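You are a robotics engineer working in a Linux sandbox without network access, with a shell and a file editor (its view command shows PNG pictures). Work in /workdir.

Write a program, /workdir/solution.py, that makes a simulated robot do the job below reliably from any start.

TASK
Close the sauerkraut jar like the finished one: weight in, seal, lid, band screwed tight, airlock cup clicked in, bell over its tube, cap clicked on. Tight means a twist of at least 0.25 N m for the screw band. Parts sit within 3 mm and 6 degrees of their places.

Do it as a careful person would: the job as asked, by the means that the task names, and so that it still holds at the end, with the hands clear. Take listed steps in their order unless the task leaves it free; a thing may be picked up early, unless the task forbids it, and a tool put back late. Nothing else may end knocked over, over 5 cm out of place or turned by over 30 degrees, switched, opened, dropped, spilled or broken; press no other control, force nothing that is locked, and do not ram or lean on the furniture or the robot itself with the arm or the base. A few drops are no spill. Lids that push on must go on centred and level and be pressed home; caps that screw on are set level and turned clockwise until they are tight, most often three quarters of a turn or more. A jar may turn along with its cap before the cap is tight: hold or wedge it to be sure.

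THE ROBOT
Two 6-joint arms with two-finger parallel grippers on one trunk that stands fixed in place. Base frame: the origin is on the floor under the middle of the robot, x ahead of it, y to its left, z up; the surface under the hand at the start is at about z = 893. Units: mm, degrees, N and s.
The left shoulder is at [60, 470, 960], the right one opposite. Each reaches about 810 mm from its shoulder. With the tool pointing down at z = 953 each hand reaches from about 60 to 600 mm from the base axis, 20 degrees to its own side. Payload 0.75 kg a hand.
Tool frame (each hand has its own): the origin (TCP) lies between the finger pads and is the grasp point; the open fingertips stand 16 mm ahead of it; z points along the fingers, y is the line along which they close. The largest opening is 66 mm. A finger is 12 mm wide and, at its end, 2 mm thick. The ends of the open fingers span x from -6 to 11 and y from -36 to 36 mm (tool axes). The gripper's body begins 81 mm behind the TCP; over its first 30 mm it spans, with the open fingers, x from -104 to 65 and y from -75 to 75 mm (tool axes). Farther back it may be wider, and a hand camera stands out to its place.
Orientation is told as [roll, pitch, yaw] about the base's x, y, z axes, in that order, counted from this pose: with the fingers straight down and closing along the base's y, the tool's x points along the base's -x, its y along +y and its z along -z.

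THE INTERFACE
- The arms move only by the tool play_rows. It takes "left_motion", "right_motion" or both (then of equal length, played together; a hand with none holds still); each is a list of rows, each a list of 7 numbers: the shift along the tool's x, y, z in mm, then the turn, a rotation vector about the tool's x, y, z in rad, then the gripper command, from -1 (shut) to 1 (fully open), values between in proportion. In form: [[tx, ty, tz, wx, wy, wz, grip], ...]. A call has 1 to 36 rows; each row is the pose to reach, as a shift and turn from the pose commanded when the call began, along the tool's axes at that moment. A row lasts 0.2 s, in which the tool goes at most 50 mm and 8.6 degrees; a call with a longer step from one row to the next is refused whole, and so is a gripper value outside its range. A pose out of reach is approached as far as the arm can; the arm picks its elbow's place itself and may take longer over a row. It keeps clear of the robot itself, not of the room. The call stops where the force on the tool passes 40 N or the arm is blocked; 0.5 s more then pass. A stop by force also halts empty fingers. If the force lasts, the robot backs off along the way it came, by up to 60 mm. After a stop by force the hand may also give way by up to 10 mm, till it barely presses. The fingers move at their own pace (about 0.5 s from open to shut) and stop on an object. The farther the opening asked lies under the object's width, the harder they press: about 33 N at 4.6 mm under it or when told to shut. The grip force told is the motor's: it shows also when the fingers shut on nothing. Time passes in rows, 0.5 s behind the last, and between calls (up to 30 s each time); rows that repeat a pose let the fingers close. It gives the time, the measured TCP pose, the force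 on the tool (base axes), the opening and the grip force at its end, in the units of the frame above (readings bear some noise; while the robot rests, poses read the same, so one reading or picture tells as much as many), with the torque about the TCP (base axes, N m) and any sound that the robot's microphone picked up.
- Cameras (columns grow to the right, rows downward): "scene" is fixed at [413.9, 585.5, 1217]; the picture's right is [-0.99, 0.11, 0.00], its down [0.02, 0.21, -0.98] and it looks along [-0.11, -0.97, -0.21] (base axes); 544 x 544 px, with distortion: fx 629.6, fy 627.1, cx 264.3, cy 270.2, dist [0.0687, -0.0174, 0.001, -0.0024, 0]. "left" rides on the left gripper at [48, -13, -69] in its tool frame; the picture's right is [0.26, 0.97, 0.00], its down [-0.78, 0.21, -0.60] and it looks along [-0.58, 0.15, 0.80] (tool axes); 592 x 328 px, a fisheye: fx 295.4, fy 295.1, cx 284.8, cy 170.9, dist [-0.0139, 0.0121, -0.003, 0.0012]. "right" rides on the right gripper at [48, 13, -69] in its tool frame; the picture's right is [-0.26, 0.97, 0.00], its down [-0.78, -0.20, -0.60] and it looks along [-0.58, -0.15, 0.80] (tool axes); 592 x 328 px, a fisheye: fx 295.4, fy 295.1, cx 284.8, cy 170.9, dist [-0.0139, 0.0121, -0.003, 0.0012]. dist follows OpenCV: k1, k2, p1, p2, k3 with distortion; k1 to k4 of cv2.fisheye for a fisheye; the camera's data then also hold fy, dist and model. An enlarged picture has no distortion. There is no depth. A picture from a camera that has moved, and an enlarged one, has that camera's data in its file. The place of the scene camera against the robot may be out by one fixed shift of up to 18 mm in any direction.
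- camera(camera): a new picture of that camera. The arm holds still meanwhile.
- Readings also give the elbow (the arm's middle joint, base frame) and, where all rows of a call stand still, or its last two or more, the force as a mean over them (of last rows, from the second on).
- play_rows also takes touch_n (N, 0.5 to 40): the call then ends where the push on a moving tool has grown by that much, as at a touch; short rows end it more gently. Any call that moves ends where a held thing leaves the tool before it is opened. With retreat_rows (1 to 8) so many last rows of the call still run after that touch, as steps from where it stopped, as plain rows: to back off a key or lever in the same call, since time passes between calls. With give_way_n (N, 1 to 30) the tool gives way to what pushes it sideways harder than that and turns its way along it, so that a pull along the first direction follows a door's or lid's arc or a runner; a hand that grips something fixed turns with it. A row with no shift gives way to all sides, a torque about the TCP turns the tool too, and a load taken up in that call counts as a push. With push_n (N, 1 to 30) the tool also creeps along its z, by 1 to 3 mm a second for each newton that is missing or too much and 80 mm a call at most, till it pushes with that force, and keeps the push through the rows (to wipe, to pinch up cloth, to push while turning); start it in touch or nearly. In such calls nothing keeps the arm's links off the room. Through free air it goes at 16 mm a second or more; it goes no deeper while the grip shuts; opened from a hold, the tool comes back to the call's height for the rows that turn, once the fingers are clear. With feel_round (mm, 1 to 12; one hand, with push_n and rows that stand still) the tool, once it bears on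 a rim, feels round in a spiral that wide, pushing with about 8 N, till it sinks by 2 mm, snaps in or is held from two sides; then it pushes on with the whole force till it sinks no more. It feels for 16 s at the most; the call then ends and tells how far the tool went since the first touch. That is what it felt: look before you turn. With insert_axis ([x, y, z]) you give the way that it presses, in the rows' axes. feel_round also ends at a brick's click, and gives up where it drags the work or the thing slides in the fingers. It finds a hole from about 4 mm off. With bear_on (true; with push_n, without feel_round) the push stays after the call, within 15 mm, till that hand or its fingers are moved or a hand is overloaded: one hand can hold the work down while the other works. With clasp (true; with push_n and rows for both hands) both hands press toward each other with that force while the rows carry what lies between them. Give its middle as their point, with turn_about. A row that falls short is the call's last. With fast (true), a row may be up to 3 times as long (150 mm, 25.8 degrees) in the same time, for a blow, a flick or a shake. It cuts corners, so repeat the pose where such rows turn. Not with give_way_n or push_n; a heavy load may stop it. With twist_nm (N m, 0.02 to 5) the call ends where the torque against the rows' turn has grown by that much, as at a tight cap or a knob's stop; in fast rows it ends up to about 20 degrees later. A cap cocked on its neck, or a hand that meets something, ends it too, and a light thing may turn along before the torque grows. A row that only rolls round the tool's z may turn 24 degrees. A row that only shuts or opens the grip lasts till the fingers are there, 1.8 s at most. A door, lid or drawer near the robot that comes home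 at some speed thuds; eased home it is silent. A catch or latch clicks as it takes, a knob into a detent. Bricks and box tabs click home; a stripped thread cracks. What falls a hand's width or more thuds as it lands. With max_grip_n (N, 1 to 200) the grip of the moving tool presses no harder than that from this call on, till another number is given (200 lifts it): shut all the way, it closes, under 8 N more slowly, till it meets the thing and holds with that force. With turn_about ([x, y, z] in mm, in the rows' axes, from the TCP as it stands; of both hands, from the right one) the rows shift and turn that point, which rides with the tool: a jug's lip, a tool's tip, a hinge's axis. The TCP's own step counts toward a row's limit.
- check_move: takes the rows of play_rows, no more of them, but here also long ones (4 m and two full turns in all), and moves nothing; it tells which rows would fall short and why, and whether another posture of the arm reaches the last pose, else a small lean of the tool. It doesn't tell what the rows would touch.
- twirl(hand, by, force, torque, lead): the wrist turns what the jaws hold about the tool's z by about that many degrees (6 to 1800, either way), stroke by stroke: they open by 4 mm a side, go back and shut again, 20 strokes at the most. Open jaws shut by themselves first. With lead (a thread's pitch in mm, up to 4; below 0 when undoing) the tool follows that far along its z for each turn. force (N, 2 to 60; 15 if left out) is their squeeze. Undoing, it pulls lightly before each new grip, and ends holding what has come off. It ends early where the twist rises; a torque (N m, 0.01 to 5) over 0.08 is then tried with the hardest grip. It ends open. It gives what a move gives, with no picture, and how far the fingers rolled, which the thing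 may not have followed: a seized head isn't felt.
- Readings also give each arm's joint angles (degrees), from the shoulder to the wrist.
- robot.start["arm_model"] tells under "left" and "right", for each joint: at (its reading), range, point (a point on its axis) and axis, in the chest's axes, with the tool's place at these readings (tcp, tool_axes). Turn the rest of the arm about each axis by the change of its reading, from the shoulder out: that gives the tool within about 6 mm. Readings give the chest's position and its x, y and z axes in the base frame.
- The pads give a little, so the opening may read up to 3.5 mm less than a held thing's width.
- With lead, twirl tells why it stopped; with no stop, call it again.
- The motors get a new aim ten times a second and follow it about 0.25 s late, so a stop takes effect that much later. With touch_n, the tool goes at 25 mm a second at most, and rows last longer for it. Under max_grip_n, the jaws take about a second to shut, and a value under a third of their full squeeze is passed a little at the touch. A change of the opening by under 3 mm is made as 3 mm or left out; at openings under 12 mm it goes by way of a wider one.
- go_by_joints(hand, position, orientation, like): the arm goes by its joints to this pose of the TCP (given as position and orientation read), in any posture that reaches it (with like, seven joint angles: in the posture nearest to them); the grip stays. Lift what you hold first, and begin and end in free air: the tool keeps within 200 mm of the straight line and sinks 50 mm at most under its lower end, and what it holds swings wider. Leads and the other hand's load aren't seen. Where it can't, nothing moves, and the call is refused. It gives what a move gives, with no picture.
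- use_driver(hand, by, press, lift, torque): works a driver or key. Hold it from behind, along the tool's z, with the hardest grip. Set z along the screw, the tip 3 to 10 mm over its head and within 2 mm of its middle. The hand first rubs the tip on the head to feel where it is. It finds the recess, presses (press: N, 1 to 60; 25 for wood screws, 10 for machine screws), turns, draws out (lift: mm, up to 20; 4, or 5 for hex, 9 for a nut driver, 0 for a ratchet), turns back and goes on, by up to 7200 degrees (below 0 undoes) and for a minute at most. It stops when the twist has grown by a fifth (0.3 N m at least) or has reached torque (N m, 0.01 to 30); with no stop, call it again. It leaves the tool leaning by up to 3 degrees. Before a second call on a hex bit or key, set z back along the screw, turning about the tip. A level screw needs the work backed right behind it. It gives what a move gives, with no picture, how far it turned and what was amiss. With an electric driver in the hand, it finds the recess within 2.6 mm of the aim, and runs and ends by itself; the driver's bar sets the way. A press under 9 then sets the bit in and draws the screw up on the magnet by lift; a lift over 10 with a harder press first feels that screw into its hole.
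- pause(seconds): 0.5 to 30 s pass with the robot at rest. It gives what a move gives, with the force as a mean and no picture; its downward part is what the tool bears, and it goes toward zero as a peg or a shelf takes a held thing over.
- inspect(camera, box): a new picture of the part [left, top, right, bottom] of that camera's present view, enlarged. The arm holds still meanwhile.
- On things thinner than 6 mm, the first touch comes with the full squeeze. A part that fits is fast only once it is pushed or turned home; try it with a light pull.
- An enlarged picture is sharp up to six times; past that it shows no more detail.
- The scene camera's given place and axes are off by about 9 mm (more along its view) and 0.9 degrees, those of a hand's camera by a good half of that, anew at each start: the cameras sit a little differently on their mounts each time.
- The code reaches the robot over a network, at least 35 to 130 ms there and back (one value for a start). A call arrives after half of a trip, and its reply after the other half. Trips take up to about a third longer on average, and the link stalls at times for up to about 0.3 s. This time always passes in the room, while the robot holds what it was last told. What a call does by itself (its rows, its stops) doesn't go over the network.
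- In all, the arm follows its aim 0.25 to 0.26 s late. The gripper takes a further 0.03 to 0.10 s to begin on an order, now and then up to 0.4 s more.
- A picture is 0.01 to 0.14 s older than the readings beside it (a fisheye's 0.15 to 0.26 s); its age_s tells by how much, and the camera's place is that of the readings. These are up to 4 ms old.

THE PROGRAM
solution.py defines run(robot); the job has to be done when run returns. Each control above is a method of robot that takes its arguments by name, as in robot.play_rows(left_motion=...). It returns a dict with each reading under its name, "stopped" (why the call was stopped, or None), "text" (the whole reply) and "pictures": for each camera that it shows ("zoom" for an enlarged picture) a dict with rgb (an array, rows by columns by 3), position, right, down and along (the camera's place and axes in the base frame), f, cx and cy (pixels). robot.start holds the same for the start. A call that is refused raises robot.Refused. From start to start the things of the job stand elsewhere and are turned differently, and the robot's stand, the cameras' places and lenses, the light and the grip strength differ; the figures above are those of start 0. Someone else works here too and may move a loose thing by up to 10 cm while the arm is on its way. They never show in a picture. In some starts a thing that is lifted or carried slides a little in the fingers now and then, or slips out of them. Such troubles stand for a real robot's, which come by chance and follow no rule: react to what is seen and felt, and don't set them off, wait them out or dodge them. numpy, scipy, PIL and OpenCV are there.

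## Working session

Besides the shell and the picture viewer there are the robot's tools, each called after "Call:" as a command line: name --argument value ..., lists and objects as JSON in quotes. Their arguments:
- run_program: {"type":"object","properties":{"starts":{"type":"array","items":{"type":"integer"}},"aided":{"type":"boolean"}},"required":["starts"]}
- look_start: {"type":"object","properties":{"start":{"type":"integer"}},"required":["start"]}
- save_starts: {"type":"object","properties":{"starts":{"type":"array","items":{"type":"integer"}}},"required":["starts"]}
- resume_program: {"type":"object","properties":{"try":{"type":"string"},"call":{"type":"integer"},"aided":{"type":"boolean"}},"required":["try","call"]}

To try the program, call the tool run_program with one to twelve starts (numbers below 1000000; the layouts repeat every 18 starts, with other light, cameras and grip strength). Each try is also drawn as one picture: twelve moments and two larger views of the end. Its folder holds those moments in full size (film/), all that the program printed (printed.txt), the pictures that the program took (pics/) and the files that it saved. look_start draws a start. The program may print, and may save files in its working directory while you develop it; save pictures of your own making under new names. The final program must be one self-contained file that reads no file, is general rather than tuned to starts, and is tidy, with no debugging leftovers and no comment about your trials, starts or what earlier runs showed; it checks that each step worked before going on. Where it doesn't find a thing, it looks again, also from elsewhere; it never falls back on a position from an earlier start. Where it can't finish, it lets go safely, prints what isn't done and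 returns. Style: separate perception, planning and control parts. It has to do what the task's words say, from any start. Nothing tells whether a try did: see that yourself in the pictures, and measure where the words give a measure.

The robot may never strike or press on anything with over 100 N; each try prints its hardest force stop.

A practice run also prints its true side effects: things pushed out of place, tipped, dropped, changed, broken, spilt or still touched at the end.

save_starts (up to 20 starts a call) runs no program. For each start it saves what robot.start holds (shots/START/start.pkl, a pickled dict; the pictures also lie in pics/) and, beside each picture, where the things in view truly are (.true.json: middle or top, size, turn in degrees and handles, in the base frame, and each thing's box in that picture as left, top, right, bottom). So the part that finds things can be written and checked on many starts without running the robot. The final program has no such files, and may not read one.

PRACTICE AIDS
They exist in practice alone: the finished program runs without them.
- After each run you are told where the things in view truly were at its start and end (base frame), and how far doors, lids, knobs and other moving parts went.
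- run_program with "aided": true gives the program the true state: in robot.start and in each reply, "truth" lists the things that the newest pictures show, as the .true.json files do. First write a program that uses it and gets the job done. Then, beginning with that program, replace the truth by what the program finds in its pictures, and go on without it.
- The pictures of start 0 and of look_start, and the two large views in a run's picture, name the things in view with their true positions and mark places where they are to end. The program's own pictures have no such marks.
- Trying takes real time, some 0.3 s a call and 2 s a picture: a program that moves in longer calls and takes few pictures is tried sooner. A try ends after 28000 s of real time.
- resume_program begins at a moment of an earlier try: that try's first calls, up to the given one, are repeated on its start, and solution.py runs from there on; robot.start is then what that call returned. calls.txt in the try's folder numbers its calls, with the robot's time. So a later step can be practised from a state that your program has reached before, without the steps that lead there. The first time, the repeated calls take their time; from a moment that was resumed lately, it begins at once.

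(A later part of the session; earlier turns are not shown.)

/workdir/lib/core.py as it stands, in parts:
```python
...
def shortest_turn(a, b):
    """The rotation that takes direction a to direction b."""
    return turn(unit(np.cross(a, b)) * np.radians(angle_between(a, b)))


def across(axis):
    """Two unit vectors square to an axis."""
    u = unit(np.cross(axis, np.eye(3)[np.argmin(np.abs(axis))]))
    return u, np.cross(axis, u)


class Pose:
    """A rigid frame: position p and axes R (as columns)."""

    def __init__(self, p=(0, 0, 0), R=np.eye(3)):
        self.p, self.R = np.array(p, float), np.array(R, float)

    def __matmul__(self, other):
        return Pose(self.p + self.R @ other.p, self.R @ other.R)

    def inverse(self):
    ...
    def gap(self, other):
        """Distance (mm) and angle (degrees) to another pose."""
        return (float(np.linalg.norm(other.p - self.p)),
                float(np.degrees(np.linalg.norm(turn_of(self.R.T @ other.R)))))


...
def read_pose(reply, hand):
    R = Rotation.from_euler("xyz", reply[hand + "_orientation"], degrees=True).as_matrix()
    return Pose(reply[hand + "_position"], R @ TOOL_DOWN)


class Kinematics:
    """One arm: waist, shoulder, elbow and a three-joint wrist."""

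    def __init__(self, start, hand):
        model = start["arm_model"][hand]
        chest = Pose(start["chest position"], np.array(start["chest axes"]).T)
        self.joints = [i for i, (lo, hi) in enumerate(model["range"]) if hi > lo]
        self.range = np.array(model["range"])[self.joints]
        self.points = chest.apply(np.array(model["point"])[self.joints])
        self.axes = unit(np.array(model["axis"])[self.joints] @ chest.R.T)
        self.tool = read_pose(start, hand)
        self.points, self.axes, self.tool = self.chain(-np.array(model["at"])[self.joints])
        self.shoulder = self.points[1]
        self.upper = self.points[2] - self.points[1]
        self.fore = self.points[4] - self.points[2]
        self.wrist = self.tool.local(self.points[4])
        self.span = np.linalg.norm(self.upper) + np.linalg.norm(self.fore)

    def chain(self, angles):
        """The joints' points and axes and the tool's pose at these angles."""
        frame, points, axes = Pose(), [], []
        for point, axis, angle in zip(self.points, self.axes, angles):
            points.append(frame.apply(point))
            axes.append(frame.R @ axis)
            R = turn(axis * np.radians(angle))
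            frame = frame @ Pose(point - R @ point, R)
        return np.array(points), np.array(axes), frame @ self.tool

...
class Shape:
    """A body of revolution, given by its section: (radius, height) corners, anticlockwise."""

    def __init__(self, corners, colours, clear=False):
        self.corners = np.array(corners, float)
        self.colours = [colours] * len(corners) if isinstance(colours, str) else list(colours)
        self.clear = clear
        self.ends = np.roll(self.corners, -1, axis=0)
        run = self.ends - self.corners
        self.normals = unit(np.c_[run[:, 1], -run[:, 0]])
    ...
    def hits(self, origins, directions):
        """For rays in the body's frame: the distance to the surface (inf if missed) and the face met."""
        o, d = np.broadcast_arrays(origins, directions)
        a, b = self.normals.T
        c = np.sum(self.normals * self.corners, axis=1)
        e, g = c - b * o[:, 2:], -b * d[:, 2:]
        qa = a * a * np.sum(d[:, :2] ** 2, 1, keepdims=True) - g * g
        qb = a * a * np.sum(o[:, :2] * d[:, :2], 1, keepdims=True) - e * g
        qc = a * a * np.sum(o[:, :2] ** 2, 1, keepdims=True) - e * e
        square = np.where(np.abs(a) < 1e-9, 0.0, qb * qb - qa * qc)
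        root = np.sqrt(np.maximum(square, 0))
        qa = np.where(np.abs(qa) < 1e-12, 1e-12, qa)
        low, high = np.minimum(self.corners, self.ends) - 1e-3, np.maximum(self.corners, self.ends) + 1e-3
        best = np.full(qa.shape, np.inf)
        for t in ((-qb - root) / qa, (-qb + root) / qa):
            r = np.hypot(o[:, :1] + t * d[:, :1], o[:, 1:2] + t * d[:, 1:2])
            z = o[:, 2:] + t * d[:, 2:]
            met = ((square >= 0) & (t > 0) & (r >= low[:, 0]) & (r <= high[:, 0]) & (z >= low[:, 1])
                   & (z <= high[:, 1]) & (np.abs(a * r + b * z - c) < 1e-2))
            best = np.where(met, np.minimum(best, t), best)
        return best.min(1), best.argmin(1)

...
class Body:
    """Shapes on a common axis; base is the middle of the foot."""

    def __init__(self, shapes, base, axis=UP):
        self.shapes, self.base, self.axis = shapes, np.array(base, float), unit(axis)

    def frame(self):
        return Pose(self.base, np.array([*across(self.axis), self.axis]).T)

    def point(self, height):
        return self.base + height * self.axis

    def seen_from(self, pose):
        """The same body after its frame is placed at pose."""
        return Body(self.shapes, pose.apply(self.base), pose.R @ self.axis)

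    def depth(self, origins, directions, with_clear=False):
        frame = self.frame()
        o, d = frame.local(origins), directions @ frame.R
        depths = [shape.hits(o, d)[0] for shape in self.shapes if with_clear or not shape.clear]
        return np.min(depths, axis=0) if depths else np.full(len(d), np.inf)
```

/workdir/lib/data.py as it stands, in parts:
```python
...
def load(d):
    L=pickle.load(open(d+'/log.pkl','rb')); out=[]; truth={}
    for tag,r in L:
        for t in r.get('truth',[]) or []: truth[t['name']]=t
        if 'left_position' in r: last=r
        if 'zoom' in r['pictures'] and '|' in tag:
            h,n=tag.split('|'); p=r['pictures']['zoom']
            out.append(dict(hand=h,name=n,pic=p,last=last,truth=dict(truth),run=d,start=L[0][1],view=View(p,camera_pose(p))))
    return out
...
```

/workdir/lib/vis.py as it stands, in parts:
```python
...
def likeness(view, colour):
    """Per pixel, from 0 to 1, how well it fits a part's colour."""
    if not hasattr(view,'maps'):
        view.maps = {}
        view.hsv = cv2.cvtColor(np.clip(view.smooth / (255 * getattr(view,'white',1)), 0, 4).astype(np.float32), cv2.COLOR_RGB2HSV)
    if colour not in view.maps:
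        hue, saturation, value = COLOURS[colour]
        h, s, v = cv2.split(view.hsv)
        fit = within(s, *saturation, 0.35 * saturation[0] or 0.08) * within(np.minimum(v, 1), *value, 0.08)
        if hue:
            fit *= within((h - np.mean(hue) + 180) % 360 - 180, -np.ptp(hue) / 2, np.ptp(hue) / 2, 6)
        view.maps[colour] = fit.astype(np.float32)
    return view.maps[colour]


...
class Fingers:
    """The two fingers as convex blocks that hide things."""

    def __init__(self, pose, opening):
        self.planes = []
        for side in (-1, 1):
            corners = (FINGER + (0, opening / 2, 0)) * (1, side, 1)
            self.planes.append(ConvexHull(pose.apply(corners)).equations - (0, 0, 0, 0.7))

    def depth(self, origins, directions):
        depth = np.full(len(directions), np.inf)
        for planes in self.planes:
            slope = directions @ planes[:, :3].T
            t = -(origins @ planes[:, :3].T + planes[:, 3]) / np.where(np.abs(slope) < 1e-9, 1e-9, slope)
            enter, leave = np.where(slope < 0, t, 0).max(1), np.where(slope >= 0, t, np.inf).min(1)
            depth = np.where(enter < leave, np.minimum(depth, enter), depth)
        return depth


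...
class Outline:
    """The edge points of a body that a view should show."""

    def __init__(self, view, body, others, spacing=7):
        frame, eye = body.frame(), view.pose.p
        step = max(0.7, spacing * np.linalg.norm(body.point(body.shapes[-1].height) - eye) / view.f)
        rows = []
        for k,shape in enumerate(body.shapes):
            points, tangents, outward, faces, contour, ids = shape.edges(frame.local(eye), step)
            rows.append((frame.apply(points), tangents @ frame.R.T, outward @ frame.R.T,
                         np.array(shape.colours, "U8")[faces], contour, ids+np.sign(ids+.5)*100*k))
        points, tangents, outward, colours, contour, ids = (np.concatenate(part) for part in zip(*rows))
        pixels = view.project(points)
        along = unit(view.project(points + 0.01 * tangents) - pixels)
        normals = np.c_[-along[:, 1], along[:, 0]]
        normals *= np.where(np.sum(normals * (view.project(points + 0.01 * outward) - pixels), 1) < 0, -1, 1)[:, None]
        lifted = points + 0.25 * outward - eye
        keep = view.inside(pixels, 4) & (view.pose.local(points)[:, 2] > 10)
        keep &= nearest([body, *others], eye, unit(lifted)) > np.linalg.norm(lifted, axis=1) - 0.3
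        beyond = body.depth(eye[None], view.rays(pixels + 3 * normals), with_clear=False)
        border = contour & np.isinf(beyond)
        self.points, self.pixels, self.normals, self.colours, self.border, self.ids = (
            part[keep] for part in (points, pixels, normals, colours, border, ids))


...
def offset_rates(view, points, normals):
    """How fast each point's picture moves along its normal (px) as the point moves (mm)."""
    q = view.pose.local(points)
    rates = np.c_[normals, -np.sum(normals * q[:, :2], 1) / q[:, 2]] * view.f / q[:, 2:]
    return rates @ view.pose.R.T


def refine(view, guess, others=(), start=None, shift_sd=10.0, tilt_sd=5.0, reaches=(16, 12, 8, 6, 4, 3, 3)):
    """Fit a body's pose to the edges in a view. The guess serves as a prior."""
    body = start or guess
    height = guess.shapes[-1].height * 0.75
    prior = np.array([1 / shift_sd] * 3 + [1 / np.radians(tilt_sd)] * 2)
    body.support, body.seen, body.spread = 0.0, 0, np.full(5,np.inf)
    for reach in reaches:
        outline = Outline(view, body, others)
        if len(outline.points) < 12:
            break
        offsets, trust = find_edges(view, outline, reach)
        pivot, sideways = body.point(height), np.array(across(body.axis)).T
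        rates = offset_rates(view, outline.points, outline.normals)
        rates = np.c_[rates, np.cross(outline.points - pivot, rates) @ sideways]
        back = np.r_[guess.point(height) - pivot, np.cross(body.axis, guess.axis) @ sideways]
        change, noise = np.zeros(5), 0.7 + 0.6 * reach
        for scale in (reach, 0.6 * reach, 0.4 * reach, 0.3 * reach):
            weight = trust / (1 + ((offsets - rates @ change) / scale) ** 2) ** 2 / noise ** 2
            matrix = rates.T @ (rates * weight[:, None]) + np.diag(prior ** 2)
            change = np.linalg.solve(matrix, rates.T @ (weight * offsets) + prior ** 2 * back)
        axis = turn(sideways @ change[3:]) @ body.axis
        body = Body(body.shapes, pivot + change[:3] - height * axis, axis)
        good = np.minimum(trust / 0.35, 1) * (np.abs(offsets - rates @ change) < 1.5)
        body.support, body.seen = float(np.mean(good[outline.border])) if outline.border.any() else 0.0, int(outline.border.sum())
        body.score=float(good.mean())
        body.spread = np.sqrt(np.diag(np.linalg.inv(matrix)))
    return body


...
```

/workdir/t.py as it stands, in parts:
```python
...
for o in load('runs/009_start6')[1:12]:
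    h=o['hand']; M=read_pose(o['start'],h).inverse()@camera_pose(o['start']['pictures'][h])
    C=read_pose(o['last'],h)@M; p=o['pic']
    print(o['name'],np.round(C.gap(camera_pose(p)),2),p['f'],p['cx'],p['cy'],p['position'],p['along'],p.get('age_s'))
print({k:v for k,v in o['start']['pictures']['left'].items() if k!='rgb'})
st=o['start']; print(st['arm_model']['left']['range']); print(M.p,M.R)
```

```bash
mkdir -p /workdir/src && cd /workdir/src && cat > a_geometry.py <<'E'
import cv2
import numpy as np
from scipy import ndimage
from scipy.spatial import ConvexHull
from scipy.spatial.transform import Rotation

UP = np.array([0.0, 0.0, 1.0])
TOOL_DOWN = np.diag([-1.0, 1.0, -1.0])


# ================================================================ geometry

def unit(v):
    v = np.asarray(v, float)
    return v / np.maximum(np.linalg.norm(v, axis=-1, keepdims=True), 1e-12)


def turn(rotvec):
    return cv2.Rodrigues(np.asarray(rotvec, float))[0]


def turn_of(matrix):
    return Rotation.from_matrix(matrix).as_rotvec()


def spin(axis, degrees):
    return turn(np.asarray(axis, float) * np.radians(degrees))


def angle_between(a, b):
    return float(np.degrees(np.arccos(np.clip(unit(a) @ unit(b), -1, 1))))


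def shortest_turn(a, b):
    """The rotation that takes direction a to direction b."""
    return spin(unit(np.cross(a, b)), angle_between(a, b))


def across(axis):
    """Two unit vectors square to an axis."""
    u = unit(np.cross(axis, np.eye(3)[np.argmin(np.abs(axis))]))
    return u, np.cross(axis, u)


def level(heading):
    """The level direction with this heading (degrees from the base's x)."""
    return np.array([np.cos(np.radians(heading)), np.sin(np.radians(heading)), 0.0])


def heading_of(v):
    return float(np.degrees(np.arctan2(v[1], v[0])))


def tool_axes(heading, lean, roll=0.0):
    """Axes of a tool that leans from the vertical toward a heading and is rolled about itself."""
    return spin(UP, heading) @ spin((0, -1, 0), lean) @ TOOL_DOWN @ spin(UP, roll)


class Pose:
    """A rigid frame: position p and axes R (as columns)."""

    def __init__(self, p=(0, 0, 0), R=np.eye(3)):
        self.p, self.R = np.array(p, float), np.array(R, float)

    def __matmul__(self, other):
        return Pose(self.p + self.R @ other.p, self.R @ other.R)

    def inverse(self):
        return Pose(-self.R.T @ self.p, self.R.T)

    def apply(self, points):
        return np.asarray(points, float) @ self.R.T + self.p

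    def local(self, points):
        return (np.asarray(points, float) - self.p) @ self.R

    def shifted(self, shift):
        return Pose(self.p + shift, self.R)

    def turned(self, R, about):
        return Pose(about + R @ (self.p - about), R @ self.R)

    def toward(self, other, share):
        return Pose(self.p + share * (other.p - self.p), self.R @ turn(share * turn_of(self.R.T @ other.R)))

    def gap(self, other):
        """Distance (mm) and angle (degrees) to another pose."""
        cosine = (np.sum(self.R * other.R) - 1) / 2
        return float(np.linalg.norm(other.p - self.p)), float(np.degrees(np.arccos(np.clip(cosine, -1, 1))))


def read_pose(reply, hand):
    R = Rotation.from_euler("xyz", reply[hand + "_orientation"], degrees=True).as_matrix()
    return Pose(reply[hand + "_position"], R @ TOOL_DOWN)


def camera_pose(picture):
    axes = np.array([picture["right"], picture["down"], picture["along"]], float).T
    return Pose(picture["position"], Rotation.from_matrix(axes).as_matrix())


class Kinematics:
    """One arm: waist, shoulder, elbow and a three-joint wrist."""

    def __init__(self, start, hand):
        model = start["arm_model"][hand]
        chest = Pose(start["chest position"], np.array(start["chest axes"]).T)
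        self.joints = [i for i, (low, high) in enumerate(model["range"]) if high > low]
        self.range = np.array(model["range"])[self.joints]
        self.points = chest.apply(np.array(model["point"])[self.joints])
        self.axes = unit(np.array(model["axis"])[self.joints] @ chest.R.T)
        self.tool = read_pose(start, hand)
        self.points, self.axes, self.tool = self.chain(-np.array(model["at"])[self.joints])
        self.shoulder = self.points[1]
        self.wrist = self.tool.local(self.points[4])
        self.ahead = unit(np.cross(self.axes[1], UP))
        self.aside = np.cross(self.axes[0], self.ahead)
        upper, fore = self.points[2] - self.points[1], self.points[4] - self.points[2]
        self.lengths = np.linalg.norm(upper), np.linalg.norm(fore)
        self.slopes = np.arctan2(upper[2], upper @ self.ahead), np.arctan2(fore[2], fore @ self.ahead)
        self.wrist_axes = np.array([np.cross(self.axes[4], self.axes[3]), self.axes[4], self.axes[3]])
        self.span = sum(self.lengths)

    def chain(self, angles):
        """The joints' points and axes and the tool's pose at these angles."""
        frame, points, axes = Pose(), [], []
        for point, axis, angle in zip(self.points, self.axes, angles):
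            points.append(frame.apply(point))
            axes.append(frame.R @ axis)
            R = spin(axis, angle)
            frame = frame @ Pose(point - R @ point, R)
        return np.array(points), np.array(axes), frame @ self.tool

    def pose(self, angles):
        return self.chain(angles)[2]

    def rates(self, angles):
        """Shift (mm) and turn (degrees) of the tool per degree of each joint."""
        points, axes, tool = self.chain(angles)
        return np.r_[np.radians(np.cross(axes, tool.p - points)).T, axes.T]

    def solve(self, pose):
        """Joint angles (elbow up, wrist bent down) for a pose, and the reach to spare (mm)."""
        to_wrist = pose.apply(self.wrist) - self.shoulder
        l1, l2 = self.lengths
        distance = np.linalg.norm(to_wrist)
        d = min(max(distance, 100), self.span - 1e-3)
        waist = np.arctan2(self.aside @ to_wrist, self.ahead @ to_wrist)
        rise = np.arcsin(to_wrist[2] / distance)
        shoulder = self.slopes[0] - rise - np.arccos((l1 * l1 + d * d - l2 * l2) / (2 * l1 * d))
        elbow = self.slopes[1] - rise + np.arccos((l2 * l2 + d * d - l1 * l1) / (2 * l2 * d)) - shoulder
        rest = (turn(self.axes[0] * waist) @ turn(self.axes[1] * (shoulder + elbow))).T @ pose.R @ self.tool.R.T
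        m = self.wrist_axes @ rest @ self.wrist_axes.T
        wrist = [np.arctan2(m[1, 2], m[0, 2]), np.arccos(min(max(m[2, 2], -1), 1)),
                 np.arctan2(m[2, 1], -m[2, 0]) * np.sign(self.axes[5] @ self.axes[3])]
        return np.degrees([waist, shoulder, elbow, *wrist]), self.span - distance

    def ease(self, pose):
        """How far (mm or degrees) a pose is from the arm's limits; below zero it is out of reach."""
        angles, spare = self.solve(pose)
        return min(spare - 4, angles[4] - 14, np.min(angles - self.range[:, 0]) - 4, np.min(self.range[:, 1] - angles) - 4)


class Shape:
    """A body of revolution, given by its section: (radius, height) corners, anticlockwise."""

    def __init__(self, corners, colours, clear=False):
        self.corners = np.array(corners, float)
        self.colours = [colours] * len(corners) if isinstance(colours, str) else list(colours)
        self.clear = clear
        self.ends = np.roll(self.corners, -1, axis=0)
        run = self.ends - self.corners
        self.normals = unit(np.c_[run[:, 1], -run[:, 0]])
        self.radius, self.height = self.corners.max(0)

    def hits(self, origins, directions):
        """For rays in the body's frame: the distance to the surface (inf if missed) and the face met."""
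        o, d = np.broadcast_arrays(origins, directions)
        a, b = self.normals.T
        c = np.sum(self.normals * self.corners, axis=1)
        e, g = c - b * o[:, 2:], -b * d[:, 2:]
        qa = a * a * np.sum(d[:, :2] ** 2, 1, keepdims=True) - g * g
        qb = a * a * np.sum(o[:, :2] * d[:, :2], 1, keepdims=True) - e * g
        qc = a * a * np.sum(o[:, :2] ** 2, 1, keepdims=True) - e * e
        square = np.where(np.abs(a) < 1e-9, 0.0, qb * qb - qa * qc)
        root = np.sqrt(np.maximum(square, 0))
        qa = np.where(np.abs(qa) < 1e-12, 1e-12, qa)
        low, high = np.minimum(self.corners, self.ends) - 1e-3, np.maximum(self.corners, self.ends) + 1e-3
        best = np.full(qa.shape, np.inf)
        for t in ((-qb - root) / qa, (-qb + root) / qa):
            r = np.hypot(o[:, :1] + t * d[:, :1], o[:, 1:2] + t * d[:, 1:2])
            z = o[:, 2:] + t * d[:, 2:]
            met = ((square >= 0) & (t > 0) & (r >= low[:, 0]) & (r <= high[:, 0]) & (z >= low[:, 1])
                   & (z <= high[:, 1]) & (np.abs(a * r + b * z - c) < 1e-2))
            best = np.where(met, np.minimum(best, t), best)
        return best.min(1), best.argmin(1)

    def edges(self, eye, step):
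        """Points on the rims and flanks that face an eye: place, tangent, outward way, face, is-contour."""
        found = []
        for i, (corner, end, normal) in enumerate(zip(self.corners, self.ends, self.normals)):
            before = self.normals[i - 1]
            if corner[0] > 0 and before @ normal < 0.97:
                phi = np.linspace(0, 2 * np.pi, max(12, int(2 * np.pi * corner[0] / step)), endpoint=False)
                points = revolve(corner, phi)
                facing = [np.sum(revolve(n, phi) * (eye - points), 1) > 0 for n in (before, normal)]
                convex = before[0] * normal[1] - before[1] * normal[0] > 0
                seen = (facing[0] | facing[1] if convex else facing[0] & facing[1]) | self.clear
                face = np.where(facing[1], i, (i - 1) % len(self.corners))
                parts = (points, revolve((1, 0), phi + np.pi / 2), revolve(unit(before + normal), phi), face,
                         (facing[0] != facing[1]) & convex, np.full(len(phi), i))
                found.append([part[seen] for part in parts])
            length = np.linalg.norm(end - corner)
            if corner[0] + end[0] > 0 and (normal[0] > 0.1 or self.clear and normal[0] < -0.1) and length > step:
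                cosine = (corner[0] - normal[1] * (eye[2] - corner[1]) / normal[0]) / np.hypot(*eye[:2])
                count = int(length / step)
                section = corner + ((np.arange(count) + 0.5) / count)[:, None] * (end - corner)
                for side in (-1, 1) if abs(cosine) < 1 else ():
                    phi = np.full(count, np.arctan2(eye[1], eye[0]) + side * np.arccos(cosine))
                    found.append([revolve(section.T, phi), revolve(unit(end - corner), phi), revolve(normal, phi),
                                  np.full(count, i), np.full(count, normal[0] > 0), np.full(count, -1 - i)])
        return [np.concatenate(part) for part in zip(*found)]

    def distance(self, points):
        """Distance of points (body frame) from the solid; zero inside."""
        flat = np.c_[np.hypot(points[:, 0], points[:, 1]), points[:, 2]][:, None]
        run = self.ends - self.corners
        share = np.clip(np.sum((flat - self.corners) * run, 2) / np.sum(run * run, 1), 0, 1)
        gap = np.linalg.norm(flat - self.corners - share[..., None] * run, axis=2).min(1)
        spans = (self.corners[:, 1] > flat[..., 1]) != (self.ends[:, 1] > flat[..., 1])
        crossing = self.corners[:, 0] + (flat[..., 1] - self.corners[:, 1]) * run[:, 0] / (run[:, 1] + 1e-12)
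        return np.where(np.sum(spans & (crossing > flat[..., 0]), 1) % 2 == 1, -gap, gap)


def revolve(corner, phi):
    return np.stack(np.broadcast_arrays(corner[0] * np.cos(phi), corner[0] * np.sin(phi), corner[1]), -1)


class Body:
    """Shapes on a common axis; base is the middle of the foot."""

    def __init__(self, shapes, base, axis=UP):
        self.shapes, self.base, self.axis = shapes, np.array(base, float), unit(axis)
        self.radius, self.height = max(s.radius for s in shapes), max(s.height for s in shapes)

    def frame(self):
        return Pose(self.base, np.array([*across(self.axis), self.axis]).T)

    def point(self, height):
        return self.base + height * self.axis

    def middle(self):
        return self.point(self.height / 2)

    def carried(self, pose):
        """The same body after the frame it is given in is placed at pose."""
        return Body(self.shapes, pose.apply(self.base), pose.R @ self.axis)

    def hull(self, count=12):
        """Points round the body's rims."""
        phi = np.linspace(0, 2 * np.pi, count, endpoint=False)
        return self.frame().apply(np.concatenate([revolve(c, phi) for s in self.shapes for c in s.corners]))

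    def distance(self, points):
        local = self.frame().local(points)
        return np.min([shape.distance(local) for shape in self.shapes], axis=0)

    def depth(self, origins, directions):
        """How far rays go before an opaque part of the body stops them."""
        frame = self.frame()
        o, d = frame.local(origins), directions @ frame.R
        return np.min([np.full(len(d), np.inf)] + [s.hits(o, d)[0] for s in self.shapes if not s.clear], axis=0)
E
cat > b_models.py <<'E'


# ================================================================ what the things look like

SHAPES = {
    "weight": [Shape([(0, 0), (17.7, 0), (20.5, 3), (20.5, 10), (6, 10), (7.5, 24), (6, 26), (0, 26)], "mint")],
    "seal": [Shape([(18.35, 0), (19.5, 0), (21.5, 3), (21.5, 7), (27, 7), (27, 9.5), (18.35, 9.5)], "red")],
    "lid": [Shape([(5.25, 0), (15, 0), (17.5, 3), (17.5, 5), (27, 5), (27, 8), (10.9, 8), (10.9, 22), (6.7, 22),
                   (5.25, 20.5)], ["white"] * 6 + ["black"] * 4)],
    "band": [Shape([(29.2, 0), (31.1, 0), (31.1, 19), (21, 19), (21, 17), (29.2, 17)], "gold")],
    "cup": [Shape([(0, 0), (3.3, 0), (4.85, 3), (4.85, 16.5), (14, 16.5), (17, 20), (17, 65), (0, 65)], "ice")],
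    "bell": [Shape([(0, 0), (10.45, 0), (10.45, 28), (9, 31), (0, 31)], "yellow")],
    "cap": [Shape([(0, 0), (19.9, 0), (19.9, 9.8), (18.8, 12), (0, 12)], "blue")],
    "stand": [Shape([(6, 0), (24, 0), (24, 21), (6, 21)], "wood")],
    "jar": [Shape([(0, 0), (31, 0), (34.7, 4), (34.7, 70.5), (27.2, 91), (0, 91)], "kraut"),
            Shape([(22.25, 91), (27, 91), (27, 125), (22.25, 125)], "glass", clear=True)],
}

# hue range (degrees), saturation range, value range
COLOURS = {
    "red": ((-14, 16), (0.45, 1), (0.08, 1)),
    "mint": ((115, 175), (0.14, 0.6), (0.12, 1)),
    "blue": ((205, 232), (0.45, 1), (0.12, 1)),
    "yellow": ((36, 58), (0.55, 1), (0.25, 1)),
    "gold": ((28, 54), (0.5, 1), (0.08, 1)),
    "wood": ((18, 40), (0.33, 0.7), (0.2, 1)),
    "kraut": ((48, 75), (0.25, 0.8), (0.15, 1)),
    "ice": ((170, 230), (0.07, 0.4), (0.25, 1)),
    "black": (None, (0, 0.5), (0, 0.27)),
    "white": (None, (0, 0.2), (0.4, 1)),
    "glass": (None, (0, 1), (0, 1)),
}

# One finger in the tool's frame, y counted outward from its pad.
FINGER_OUTLINE = np.array([(11.0, 14.2, -12), (5.2, 1.05, 17.4), (5.3, 0, 16), (-4.35, -0.1, 15.8), (-15.4, 3, -15)])
FINGER_BLOCK = np.array([(5.5, 0, 16), (-4.5, 0, 16), (5.5, 2, 16), (-4.5, 2, 16), (22, 6, -52), (-34, 6, -52),
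                         (27, 27, -45), (-38, 27, -45), (27, 27, -80), (-38, 27, -80), (27, 7, -80), (-38, 7, -80)], float)
FINGERTIPS = np.array([0.5, 0.0, 16.0])
FULL_OPENING = 66.0


def both_fingers(points, opening):
    """Finger points on either side of the tool."""
    return [(points + (0, opening / 2, 0)) * (1, side, 1) for side in (1, -1)]
E
cat > c_perception.py <<'E'


# ================================================================ perception

class View:
    """An enlarged (pinhole) picture, with the pose of its camera."""

    def __init__(self, picture, pose, white=1.0):
        self.rgb = np.asarray(picture["rgb"], np.uint8)
        self.f, self.centre = picture["f"], np.array([picture["cx"], picture["cy"]])
        self.pose, self.white = pose, white
        self.size = np.array(self.rgb.shape[1::-1])
        self.smooth = cv2.GaussianBlur(self.rgb.astype(np.float32), (0, 0), 0.9)
        self.maps = {}

    def project(self, points):
        q = self.pose.local(points)
        return self.centre + self.f * q[..., :2] / np.maximum(q[..., 2:], 1e-3)

    def rays(self, pixels):
        q = (np.asarray(pixels, float) - self.centre) / self.f
        return unit(np.concatenate([q, np.ones(q.shape[:-1] + (1,))], -1)) @ self.pose.R.T

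    def inside(self, pixels, margin=0):
        return np.all((pixels >= margin) & (pixels <= self.size - 1 - margin), axis=-1)

    def sample(self, image, pixels):
        pixels = np.asarray(pixels, np.float32)
        return cv2.remap(image, pixels[..., 0], pixels[..., 1], cv2.INTER_LINEAR, borderMode=cv2.BORDER_REPLICATE)

    def cast(self):
        """The picture's colour cast, from its bright, nearly grey pixels; None if it has too few."""
        pixels = self.smooth[::4, ::4].reshape(-1, 3)
        top = pixels.max(1)
        grey = pixels[(top > 110) & (top < 248) & (pixels.min(1) > 0.75 * top)]
        return np.median(grey / grey.mean(1, keepdims=True), axis=0) if len(grey) > 1500 else None

    def likeness(self, colour):
        """Per pixel, from 0 to 1, how well it fits a part's colour."""
        if "hsv" not in self.maps:
            self.maps["hsv"] = cv2.cvtColor((self.smooth / (255 * self.white)).astype(np.float32), cv2.COLOR_RGB2HSV)
        if colour not in self.maps:
            hue, saturation, value = COLOURS[colour]
            h, s, v = cv2.split(self.maps["hsv"])
            fit = within(s, *saturation, 0.35 * saturation[0] or 0.08) * within(np.minimum(v, 1), *value, 0.08)
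            if hue:
                fit *= within((h - np.mean(hue) + 180) % 360 - 180, -np.ptp(hue) / 2, np.ptp(hue) / 2, 6)
            self.maps[colour] = fit.astype(np.float32)
        return self.maps[colour]


def within(x, low, high, soft):
    return np.clip(np.minimum(x - low, high - x) / soft + 1, 0, 1)


class Fingers:
    """The two fingers as convex blocks that hide things."""

    def __init__(self, pose, opening):
        self.planes = [ConvexHull(pose.apply(corners)).equations - (0, 0, 0, 0.7)
                       for corners in both_fingers(FINGER_BLOCK, opening)]

    def depth(self, origins, directions):
        depth = np.full(len(directions), np.inf)
        for planes in self.planes:
            slope = directions @ planes[:, :3].T
            t = -(origins @ planes[:, :3].T + planes[:, 3]) / np.where(np.abs(slope) < 1e-9, 1e-9, slope)
            enter, leave = np.where(slope < 0, t, 0).max(1), np.where(slope >= 0, t, np.inf).min(1)
            depth = np.where(enter < leave, np.minimum(depth, enter), depth)
        return depth


def nearest(things, eye, directions):
    """How far rays go before one of these things stops them."""
    return np.min([np.full(len(directions), np.inf)] + [thing.depth(eye[None], directions) for thing in things], axis=0)


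class Outline:
    """The edge points of a body that a view should show."""

    def __init__(self, view, body, others, spacing=7):
        frame, eye = body.frame(), view.pose.p
        step = max(0.7, spacing * np.linalg.norm(body.point(body.height) - eye) / view.f)
        rows = []
        for k, shape in enumerate(body.shapes):
            points, tangents, outward, faces, contour, ids = shape.edges(frame.local(eye), step)
            rows.append((frame.apply(points), tangents @ frame.R.T, outward @ frame.R.T,
                         np.array(shape.colours, "U8")[faces], contour, ids + np.sign(ids + .5) * 100 * k))
        points, tangents, outward, colours, contour, ids = (np.concatenate(part) for part in zip(*rows))
        pixels = view.project(points)
        along = unit(view.project(points + 0.01 * tangents) - pixels)
        normals = np.c_[-along[:, 1], along[:, 0]]
        normals *= np.where(np.sum(normals * (view.project(points + 0.01 * outward) - pixels), 1) < 0, -1, 1)[:, None]
        lifted = points + 0.25 * outward - eye
        keep = view.inside(pixels, 4) & (view.pose.local(points)[:, 2] > 10)
        keep &= nearest([body, *others], eye, unit(lifted)) > np.linalg.norm(lifted, axis=1) - 0.3
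        border = contour & np.isinf(body.depth(eye[None], view.rays(pixels + 3 * normals)))
        self.points, self.pixels, self.normals, self.colours, self.border, self.ids = (
            part[keep] for part in (points, pixels, normals, colours, border, ids))


def edge_peaks(view, pixels, normals, reach):
    """Edges that cross the lines through these pixels: offsets (px), trust from 0 to 1, and the lines' pixels."""
    steps = np.arange(-reach - 2, reach + 3)
    lines = pixels[:, None] + steps[None, :, None] * normals[:, None]
    along = np.c_[-normals[:, 1], normals[:, 0]][:, None]
    strips = [np.log(view.sample(view.smooth, lines + k * along) + 20) for k in (-3, -1.5, 0, 1.5, 3)]
    mean = np.mean(strips, axis=0)
    contrast = np.linalg.norm(mean[:, 2:] - mean[:, :-2], axis=2)
    sideways = np.linalg.norm(strips[4] - strips[0], axis=2)[:, 1:-1] / 3
    strength = np.maximum(contrast - sideways, 0) * view.inside(lines[:, 1:-1], 1)
    before, here, after = strength[:, :-2], strength[:, 1:-1], strength[:, 2:]
    offsets = steps[2:-2] + np.clip(0.5 * (before - after) / np.minimum(before - 2 * here + after, -1e-6), -1, 1)
    return offsets, ((here >= before) & (here > after)) * here ** 2 / (here ** 2 + 0.035 ** 2), lines[:, 2:-2]


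def likeliest(offsets, trust):
    """Of the edges on each line, the best one near the line's middle."""
    reach = offsets.shape[1] // 2
    best = np.argmax(trust * np.exp(-0.5 * (np.arange(-reach, reach + 1) / (0.6 * reach)) ** 2), axis=1)
    rows = np.arange(len(best))
    return offsets[rows, best], trust[rows, best]


def find_edges(view, outline, reach):
    """For each outline point, the offset to the likeliest edge of the right colour, and the trust in it."""
    offsets, trust, lines = edge_peaks(view, outline.pixels, outline.normals, reach)
    for colour in set(outline.colours) - {"glass"}:
        rows = outline.colours == colour
        inner, outer = (view.sample(view.likeness(colour), lines[rows] + k * outline.normals[rows][:, None])
                        for k in (-3, 3))
        trust[rows] *= np.where(outline.border[rows][:, None], (0.1 + 0.9 * inner) * (1 - 0.6 * outer),
                                0.6 * (0.1 + 0.9 * np.maximum(inner, outer)))
    return likeliest(offsets, trust)


def offset_rates(view, points, normals):
    """How fast each point's picture moves along its normal (px) as the point moves (mm)."""
    q = view.pose.local(points)
    rates = np.c_[normals, -np.sum(normals * q[:, :2], 1) / q[:, 2]] * view.f / q[:, 2:]
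    return rates @ view.pose.R.T


def robust_step(rates, offsets, trust, reach, prior, back):
    """The change of parameters that best explains edge offsets, and its covariance."""
    change, noise = np.zeros(rates.shape[1]), 0.7 + 0.6 * reach
    for scale in (reach, 0.6 * reach, 0.4 * reach, 0.3 * reach):
        weight = trust / (1 + ((offsets - rates @ change) / scale) ** 2) ** 2 / noise ** 2
        matrix = rates.T @ (rates * weight[:, None]) + np.diag(prior ** -2.0)
        change = np.linalg.solve(matrix, rates.T @ (weight * offsets) + back / prior ** 2)
    return change, np.linalg.inv(matrix)


class Fit(Body):
    """A body as found in a view, with the share of its outline that the picture bears out."""
    support, score, seen, cov = 0.0, 0.0, 0, 1e4 * np.eye(5)

    def pivot(self):
        return self.point(0.75 * self.height)


def refine(view, guess, others=(), start=None, shift_sd=10.0, tilt_sd=5.0, reaches=(16, 12, 8, 6, 4, 3, 3)):
    """Fit a body's pose to the edges in a view. The guess serves as a prior."""
    fit = Fit(guess.shapes, (start or guess).base, (start or guess).axis)
    height = 0.75 * guess.height
    prior = np.r_[np.broadcast_to(shift_sd, 3), np.radians([tilt_sd, tilt_sd])]
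    for reach in reaches:
        outline = Outline(view, fit, others)
        if len(outline.points) < 12:
            return Fit(fit.shapes, fit.base, fit.axis)
        offsets, trust = find_edges(view, outline, reach)
        pivot, sideways = fit.pivot(), np.array(across(fit.axis)).T
        rates = offset_rates(view, outline.points, outline.normals)
        rates = np.c_[rates, np.cross(outline.points - pivot, rates) @ sideways]
        back = np.r_[guess.point(height) - pivot, np.cross(fit.axis, guess.axis) @ sideways]
        change, cov = robust_step(rates, offsets, trust, reach, prior, back)
        axis = turn(sideways @ change[3:]) @ fit.axis
        fit = Fit(fit.shapes, pivot + change[:3] - height * axis, axis)
        good = np.minimum(trust / 0.35, 1) * (np.abs(offsets - rates @ change) < 1.5)
        fit.seen, fit.score, fit.cov = int(outline.border.sum()), float(good.mean()), cov
        fit.support = float(good[outline.border].sum() / max(fit.seen, 1))
    return fit


def acquire(view, guess, others=(), within_mm=25.0, scales=(0.88, 0.94, 1, 1.06, 1.13)):
    """Slide the body's silhouette over the picture to where its colours are."""
    cell, eye = 6, view.pose.p
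    count = view.size[0] // cell
    distance = np.linalg.norm(guess.middle() - eye)
    reach = int(np.ceil(within_mm * view.f / distance / cell))
    pad = min(reach, count // 3)

    def grid(margin):
        return view.rays((np.mgrid[-margin:count + margin, -margin:count + margin].T.reshape(-1, 2) + 0.5) * cell - 0.5)

    shown, rays = (nearest(others, eye, grid(0)) > distance).reshape(count, count), grid(pad)
    shifts = np.mgrid[-reach:reach + 1, -reach:reach + 1].T
    best = (-np.inf, guess)
    for scale in scales:
        body = Body(guess.shapes, guess.base + (scale - 1) * (guess.middle() - eye), guess.axis)
        frame, shape, score = body.frame(), body.shapes[0], 0
        depth, face = shape.hits(frame.local(eye)[None], rays @ frame.R)
        for colour in set(shape.colours) - {"white"}:
            mask = np.isfinite(depth) & (np.array(shape.colours)[face] == colour)
            mask = mask.reshape(count + 2 * pad, -1).astype(np.float32)
            rim = cv2.dilate(mask, np.ones((7, 7))) - mask
            fit = cv2.resize(view.likeness(colour)[:count * cell, :count * cell], (count, count),
                             interpolation=cv2.INTER_AREA)
            for evidence, template in ((2 * fit - 1, mask), (-fit, rim)):
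                padded = np.pad(evidence * shown, reach + pad).astype(np.float32)
                score = score + cv2.matchTemplate(padded, template, cv2.TM_CCORR)
        score = score - 0.05 * np.abs(score).max() * (np.sum(shifts ** 2, -1) / reach ** 2 + ((scale - 1) / 0.15) ** 2)
        at = np.unravel_index(np.argmax(score), score.shape)
        if score[at] > best[0]:
            moved = eye + view.rays(view.project(body.middle()) + cell * shifts[at]) * distance * scale
            best = (score[at], Body(guess.shapes, body.base + moved - body.middle(), guess.axis))
    return best[1]


def fit_mount(shots, mount):
    """Where a hand's camera sits, from (view, opening) pairs of its fingertips; also the share of edges found."""
    counts = (14, 1, 5, 14)
    runs = np.diff(FINGER_OUTLINE, axis=0)
    line = np.concatenate([corner + run * ((np.arange(n) + 0.5) / n)[:, None]
                           for corner, run, n in zip(FINGER_OUTLINE, runs, counts)])
    tangents = np.concatenate(both_fingers(np.repeat(runs, counts, axis=0), 0))
    sides = np.repeat([1, -1], len(line))[:, None]

    def outline(view, opening, pose):
        view.pose = pose
        points = np.concatenate(both_fingers(line, opening))
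        pixels = view.project(points)
        along = unit(view.project(points + 0.01 * tangents) - pixels)
        return points, pixels, np.c_[-along[:, 1], along[:, 0]] * sides

    def darker_inside(view, pixels, normals, distance):
        inner, outer = (np.log(view.sample(view.smooth, pixels + k * normals).max(-1) + 20) for k in (-distance, distance))
        return np.clip(outer - inner, -0.6, 0.6) * view.inside(pixels, distance)

    shifts = np.mgrid[-18:18.1:1.5, -18:18.1:1.5, -15:16:3].reshape(3, -1).T
    score = 0
    for view, opening in shots:
        points, _, normals = outline(view, opening, mount)
        score = score + darker_inside(view, view.project(points - shifts[:, None]), normals, 8).mean(1)
    pose, prior = mount.shifted(shifts[np.argmax(score)]), np.r_[6, 6, 6, np.radians([0.4, 0.4, 0.4])]
    for reach in (14, 10, 6, 4, 3, 3):
        rows = []
        for view, opening in shots:
            points, pixels, normals = outline(view, opening, pose)
            offsets, trust, lines = edge_peaks(view, pixels, normals, reach)
            offsets, trust = likeliest(offsets, trust * np.clip(darker_inside(view, lines, normals[:, None], 3) / 0.4, 0, 1))
            rates = offset_rates(view, points, normals)
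            rows.append((-np.c_[rates, np.cross(points - pose.p, rates)], offsets, trust))
        rates, offsets, trust = (np.concatenate(part) for part in zip(*rows))
        change, _ = robust_step(rates, offsets, trust, reach, prior, np.r_[mount.p - pose.p, turn_of(mount.R @ pose.R.T)])
        pose = Pose(pose.p + change[:3], turn(change[3:]) @ pose.R)
    return pose, float(np.mean((trust > 0.4) & (np.abs(offsets) < 1.5)))


class Camera:
    """A hand's camera: its lens, its place on the tool, and the errors of the arm that carries it."""

    def __init__(self, start, hand, kinematics):
        self.lens, self.kinematics = start["pictures"][hand], kinematics
        self.size = np.array(np.shape(self.lens["rgb"])[1::-1])
        self.nominal = read_pose(start, hand).inverse() @ camera_pose(self.lens)
        self.fitted = self.nominal
        self.errors = np.zeros(9)
        self.casts = []

    @property
    def offsets(self):
        """What each joint's reading lacks (degrees)."""
        return self.errors[:6]

    @property
    def mount(self):
        return self.fitted.turned(turn(np.radians(self.errors[6:])), FINGERTIPS)

    def white(self):
        return np.median(self.casts, axis=0) if self.casts else 1.0

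    def pixels(self, tool, points):
        """Where points fall in the fisheye picture."""
        q = (tool @ self.mount).local(points)
        off_axis = np.hypot(q[..., 0], q[..., 1]) + 1e-9
        angle = np.arctan2(off_axis, q[..., 2])
        bent = angle * (1 + sum(k * np.minimum(angle, 1.2) ** (2 * i + 2) for i, k in enumerate(self.lens["dist"])))
        return (self.lens["cx"], self.lens["cy"]) + q[..., :2] * (self.lens["f"] * bent / off_axis)[..., None]

    def box(self, tool, points):
        """A square of the picture, clear of its far sides, that holds as much of these points as it can."""
        pixels = self.pixels(tool, points)
        low = np.array([self.size[0] / 2 - 0.72 * self.size[1], 0])
        first, last = (np.clip(p, low, self.size - low) for p in (pixels.min(0) - 4, pixels.max(0) + 4))
        side = int(np.clip(np.max(last - first), 64, self.size[1]))
        corner = np.clip((first + last - side) / 2, low, self.size - low - side).astype(int)
        return [*corner.tolist(), *(corner + side).tolist()]

    def view(self, picture, opening):
        view = View(picture, None, self.white())
        view.angles = self.kinematics.solve(camera_pose(picture) @ self.nominal.inverse())[0]
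        view.camera, view.opening = self, opening
        return self.locate(view)

    def locate(self, view):
        """Give a view the pose that follows from the present calibration."""
        view.tool = self.kinematics.pose(view.angles + self.offsets)
        view.pose, view.fingers = view.tool @ self.mount, Fingers(view.tool, view.opening)
        return view


class Calibration:
    """Estimates the arms' errors, the table's height and the places of upright things from all sightings of them."""
    ERROR_SD = np.array([1.0, 0.8, 0.8, 2.0, 2.0, 2.0, 0.3, 0.3, 0.3])

    def __init__(self, cameras, table):
        self.cameras, self.first_table, self.table = cameras, table, table
        self.marks, self.heights, self.sightings = [], [], []

    def new_mark(self, point, height):
        """A fixed point of a thing, at a known height over the table."""
        self.marks.append(np.array(point, float))
        self.heights.append(height)
        return len(self.marks) - 1

    def add(self, mark, view, fit, upright=True):
        R, distance = view.pose.R, np.linalg.norm(fit.pivot() - view.pose.p)
        cov = R.T @ (2 * fit.cov[:3, :3]) @ R + (0.5 ** 2 + (0.003 * distance) ** 2) * np.eye(3)
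        point = view.pose.local(fit.pivot())
        cov += 0.008 ** 2 * np.outer(point, point)
        tilt = 2 * np.trace(fit.cov[3:, 3:]) + np.radians(0.4) ** 2 if upright else 1e6
        self.sightings.append((view.camera, view.angles, mark, point, R.T @ fit.axis, cov, tilt))

    def solve(self, rounds=1):
        first = 9 * len(self.cameras) + 1
        for _ in range(rounds):
            size = first + 3 * len(self.marks)
            prior = np.r_[np.tile(self.ERROR_SD, len(self.cameras)), 4.0, np.full(size - first, 100.0)] ** -2.0
            matrix, pull = np.diag(prior), np.zeros(size)
            pull[:first] = prior[:first] * np.r_[-np.ravel([c.errors for c in self.cameras]), self.first_table - self.table]
            for k, (mark, height) in enumerate(zip(self.marks, self.heights)):
                at, rate = [first - 1, first + 3 * k + 2], np.array([-1.0, 1.0])
                matrix[np.ix_(at, at)] += np.outer(rate, rate) / 0.3 ** 2
                pull[at] -= rate * (mark[2] - self.table - height) / 0.3 ** 2
            for camera, angles, mark, point, axis, cov, tilt in self.sightings:
                points, axes, tool = camera.kinematics.chain(angles + camera.offsets)
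                pose = tool @ camera.mount
                point, axis = pose.apply(point), pose.R @ axis
                spins, pivots = np.radians(np.r_[axes, tool.R.T]), np.r_[points, [tool.apply(FINGERTIPS)] * 3]
                rates = np.c_[np.r_[np.cross(spins, point - pivots).T, np.cross(spins, axis).T[:2]], -np.eye(5, 3)]
                miss, weight = np.r_[point - self.marks[mark], axis[:2]], np.eye(5) / tilt
                weight[:3, :3] = np.linalg.inv(pose.R @ cov @ pose.R.T)
                weight /= 1 + miss @ weight @ miss / 12
                at = np.r_[9 * self.cameras.index(camera) + np.arange(9), first + 3 * mark + np.arange(3)]
                matrix[np.ix_(at, at)] += rates.T @ weight @ rates
                pull[at] -= rates.T @ weight @ miss
            change = np.linalg.solve(matrix, pull)
            for k, camera in enumerate(self.cameras):
                camera.errors += change[9 * k:9 * k + 9]
            self.table += change[first - 1]
            for mark, shift in zip(self.marks, change[first:].reshape(-1, 3)):
                mark += shift
E
cat > e_control.py <<'E'


# ================================================================ control

class Slack:
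    """How far each joint stays behind its command: a sag, plus friction against its last motion."""
    FRICTION = np.array([0.2, 0.65, 0.5, 0.25, 0.33, 0.25])

    def __init__(self):
        self.state = np.c_[np.zeros(6), self.FRICTION]
        self.cov = np.array([np.diag([0.4, 0.3 * f]) ** 2 for f in self.FRICTION])

    def doubt(self, degrees):
        self.cov[:, 0, 0] += degrees ** 2

    def learn(self, lag, ways, moved):
        """Take in the lag after a move; only joints that slid tell anything."""
        for i in np.flatnonzero(ways * moved > 0.12):
            rate = np.array([1.0, ways[i]])
            gain = self.cov[i] @ rate / (rate @ self.cov[i] @ rate + 0.11 ** 2)
            self.state[i] += gain * (lag[i] - rate @ self.state[i])
            self.cov[i] -= np.outer(gain, rate @ self.cov[i])
        self.state[:, 1] = np.clip(self.state[:, 1], 0.3 * self.FRICTION, 2 * self.FRICTION)

    def lead(self, ways):
        return self.state[:, 0] + ways * self.state[:, 1]


class Arm:
    """Moves one arm in true (calibrated) coordinates."""
    ROWS = 36

    def __init__(self, robot, hand):
        self.robot, self.hand, self.reply = robot, hand, robot.start
        self.kinematics = Kinematics(robot.start, hand)
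        self.camera = Camera(robot.start, hand, self.kinematics)
        self.command, self.slack = read_pose(robot.start, hand), Slack()
        self.opening = FULL_OPENING
        self.held = None

    def reading(self, name):
        return self.reply[f"{self.hand}_{name}"]

    @property
    def angles(self):
        return self.kinematics.solve(read_pose(self.reply, self.hand))[0] + self.camera.offsets

    @property
    def pose(self):
        return self.kinematics.pose(self.angles)

    @property
    def width(self):
        return self.reading("grip_width")

    def send(self, poses, **options):
        """Play poses of the robot's own reckoning as rows. Returns why it stopped, or None."""
        grip = float(np.clip(2 * self.opening / FULL_OPENING - 1, -1, 1))
        for first in range(0, len(poses), self.ROWS):
            part, back = poses[first:first + self.ROWS], self.command.inverse()
            rows = [[*step.p.tolist(), *turn_of(step.R).tolist(), grip] for step in (back @ pose for pose in part)]
            self.reply = self.robot.play_rows(**{self.hand + "_motion": rows}, **options)
            self.command = part[-1]
            if self.reply["stopped"]:
                self.resume()
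                return self.reply["stopped"]
        return None

    def resume(self):
        """After a stop the robot's aim is near the place it has got to."""
        self.command = read_pose(self.reply, self.hand)
        self.slack.doubt(0.4)

    def follow(self, path, rest=True, **options):
        """Go through a list of joint angles, leading each joint by its slack. Returns why it stopped, or None."""
        start = last = self.angles
        ways, turned_at, aims = np.zeros(6), start.copy(), []
        for angles in path:
            new = np.where(np.abs(angles - last) > 0.03, np.sign(angles - last), ways)
            turned_at = np.where(new != ways, last, turned_at)
            last = np.where(np.abs(angles - last) > 0.03, angles, last)
            ways = new
            aims.append(angles - self.camera.offsets + self.slack.lead(ways))
        lead = self.slack.lead(ways)
        if rest:
            aims += [aims[-1], aims[-1], path[-1] - self.camera.offsets + self.slack.lead(0.3 * ways)]
        poses = [self.command]
        for aim in aims:
            poses += steps(poses[-1], self.kinematics.pose(aim), 45, 8)
        stopped = self.send(poses[1:], **options)
        self.slack.doubt(min(0.3, 0.02 + 0.01 * np.abs(self.angles - start).max()))
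        if not stopped:
            self.slack.learn(path[-1] + lead - self.angles, ways, self.angles - turned_at)
        return stopped

    def slide(self, *goals, speed=20, **options):
        """Go straight to each of these poses, by at most speed mm a row."""
        poses = [self.pose]
        for goal in goals:
            poses += steps(poses[-1], goal, speed, min(6, 0.6 * speed))
        return self.follow([self.kinematics.solve(pose)[0] for pose in poses[1:]], **options)

    def settle(self, goal, point=FINGERTIPS, tolerance=0.7, tries=5):
        """Nudge the joints till a point of the tool is where the goal has it. Returns the miss (mm)."""
        for attempt in range(tries + 1):
            pose = self.pose
            miss = np.r_[goal.apply(point) - pose.apply(point), np.degrees(turn_of(goal.R @ pose.R.T))]
            if attempt == tries or np.linalg.norm(miss[:3]) < tolerance and np.linalg.norm(miss[3:]) < 1.5:
                return float(np.linalg.norm(miss[:3]))
            rates = self.kinematics.rates(self.angles)
            rates[:3] += np.radians(np.cross(rates[3:].T, pose.R @ point)).T
            change = joint_nudge(rates, miss)
            before = self.angles
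            self.follow([before + change])
            stuck = (change != 0) & ((self.angles - before) * np.sign(change) < 0.06)
            self.slack.state[stuck, 0] += 0.1 * np.sign(change[stuck])

    def grip(self, opening, **options):
        self.opening = opening
        self.send([self.command] * 2, **options)

    def look(self, points):
        """An enlarged picture of the space round these points."""
        picture = self.robot.inspect(camera=self.hand, box=self.camera.box(self.pose, points))["pictures"]["zoom"]
        return self.camera.view(picture, self.width)


def steps(start, goal, shift, angle):
    """Evenly spaced poses from one pose to another, the first left out."""
    distance, turned = start.gap(goal)
    count = int(max(1, np.ceil(distance / shift), np.ceil(turned / angle)))
    return [start.toward(goal, k / count) for k in range(1, count + 1)]


def joint_nudge(rates, miss):
    """Small joint changes that take out a miss, by as few joints as will do: each one that moves adds its own error."""
    weights = np.array([1, 1, 1, 0.5, 0.5, 0.5])
    rates, miss = rates * weights[:, None], miss * weights
    best = (miss @ miss, np.zeros(6))
    for code in range(1, 64):
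        used = [i for i in range(6) if code >> i & 1]
        change = np.zeros(6)
        change[used] = np.linalg.solve(rates[:, used].T @ rates[:, used] + 0.05 * np.eye(len(used)), rates[:, used].T @ miss)
        cost = np.sum((rates @ change - miss) ** 2) + 0.08 ** 2 * np.sum(rates[:, used] ** 2)
        if cost < best[0]:
            best = (cost, change)
    return best[1]
E
cd /workdir; cat > build.py <<'E'
import glob,sys
s=''.join(open(f).read() for f in sorted(glob.glob('/workdir/src/*.py')))
open('/workdir/lib/prog.py','w').write(s)
if len(sys.argv)>1: open('/workdir/solution.py','w').write(s)
E
python3 build.py
cat > lib/rec.py <<'E'
import pickle,time,numpy as np
class Rec:
    """dev wrapper: logs calls"""
    def __init__(s,robot):
        s.r=robot; s.start=robot.start; s.Refused=robot.Refused; s.log=[('start',{},robot.start)]; s.truth={}; s.tag=''; s.f=open('out.txt','w'); s.note(robot.start)
    def note(s,r):
        for t in r.get('truth',[]) or []: s.truth[t['name']]=t
    def __getattr__(s,name):
        if name.startswith('__'): raise AttributeError(name)
        def f(**kw):
            r=getattr(s.r,name)(**kw); s.note(r); r['tag']=s.tag; s.log.append((name,kw,r)); return r
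        return f
    def p(s,*a):
        print(f'[{len(s.log)-1}]',*[np.round(x,2) if isinstance(x,(np.ndarray,float,np.floating)) else x for x in a],file=s.f,flush=True)
    def save(s): pickle.dump(s.log,open('log.pkl','wb'))
np.set_printoptions(suppress=True,linewidth=170)
E
cat > solution.py <<'E'
import sys; sys.path.insert(0,'/workdir/lib')
from prog import *
from rec import Rec
def run(robot):
    R=Rec(robot); rng=np.random.default_rng(1); A=Arm(R,'left'); B=Arm(R,'right')
    B.slide(Pose([230,-400,1150],tool_axes(20,0)),speed=35)
    for P in (Pose([430,120,1130],tool_axes(-45,35)),Pose([330,200,1030],tool_axes(-30,10))):
        A.slide(P,speed=35)
        for k in range(8):
            Q=P.shifted(rng.normal(size=3)*10); A.slide(Q); e=[A.pose.apply(FINGERTIPS)-Q.apply(FINGERTIPS)]
            for j in range(4):
                n=len(R.log); A.settle(Q,tries=1)
                if len(R.log)==n: break
                e.append(A.pose.apply(FINGERTIPS)-Q.apply(FINGERTIPS))
            Q=Q.shifted([0,0,-15]); A.slide(Q,speed=5)
            R.p(np.linalg.norm(e,axis=1),'rot',A.pose.gap(Q)[1],'down',A.pose.apply(FINGERTIPS)-Q.apply(FINGERTIPS))
        R.p(A.slack.state.T)
E
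```

```text
(no output)
```

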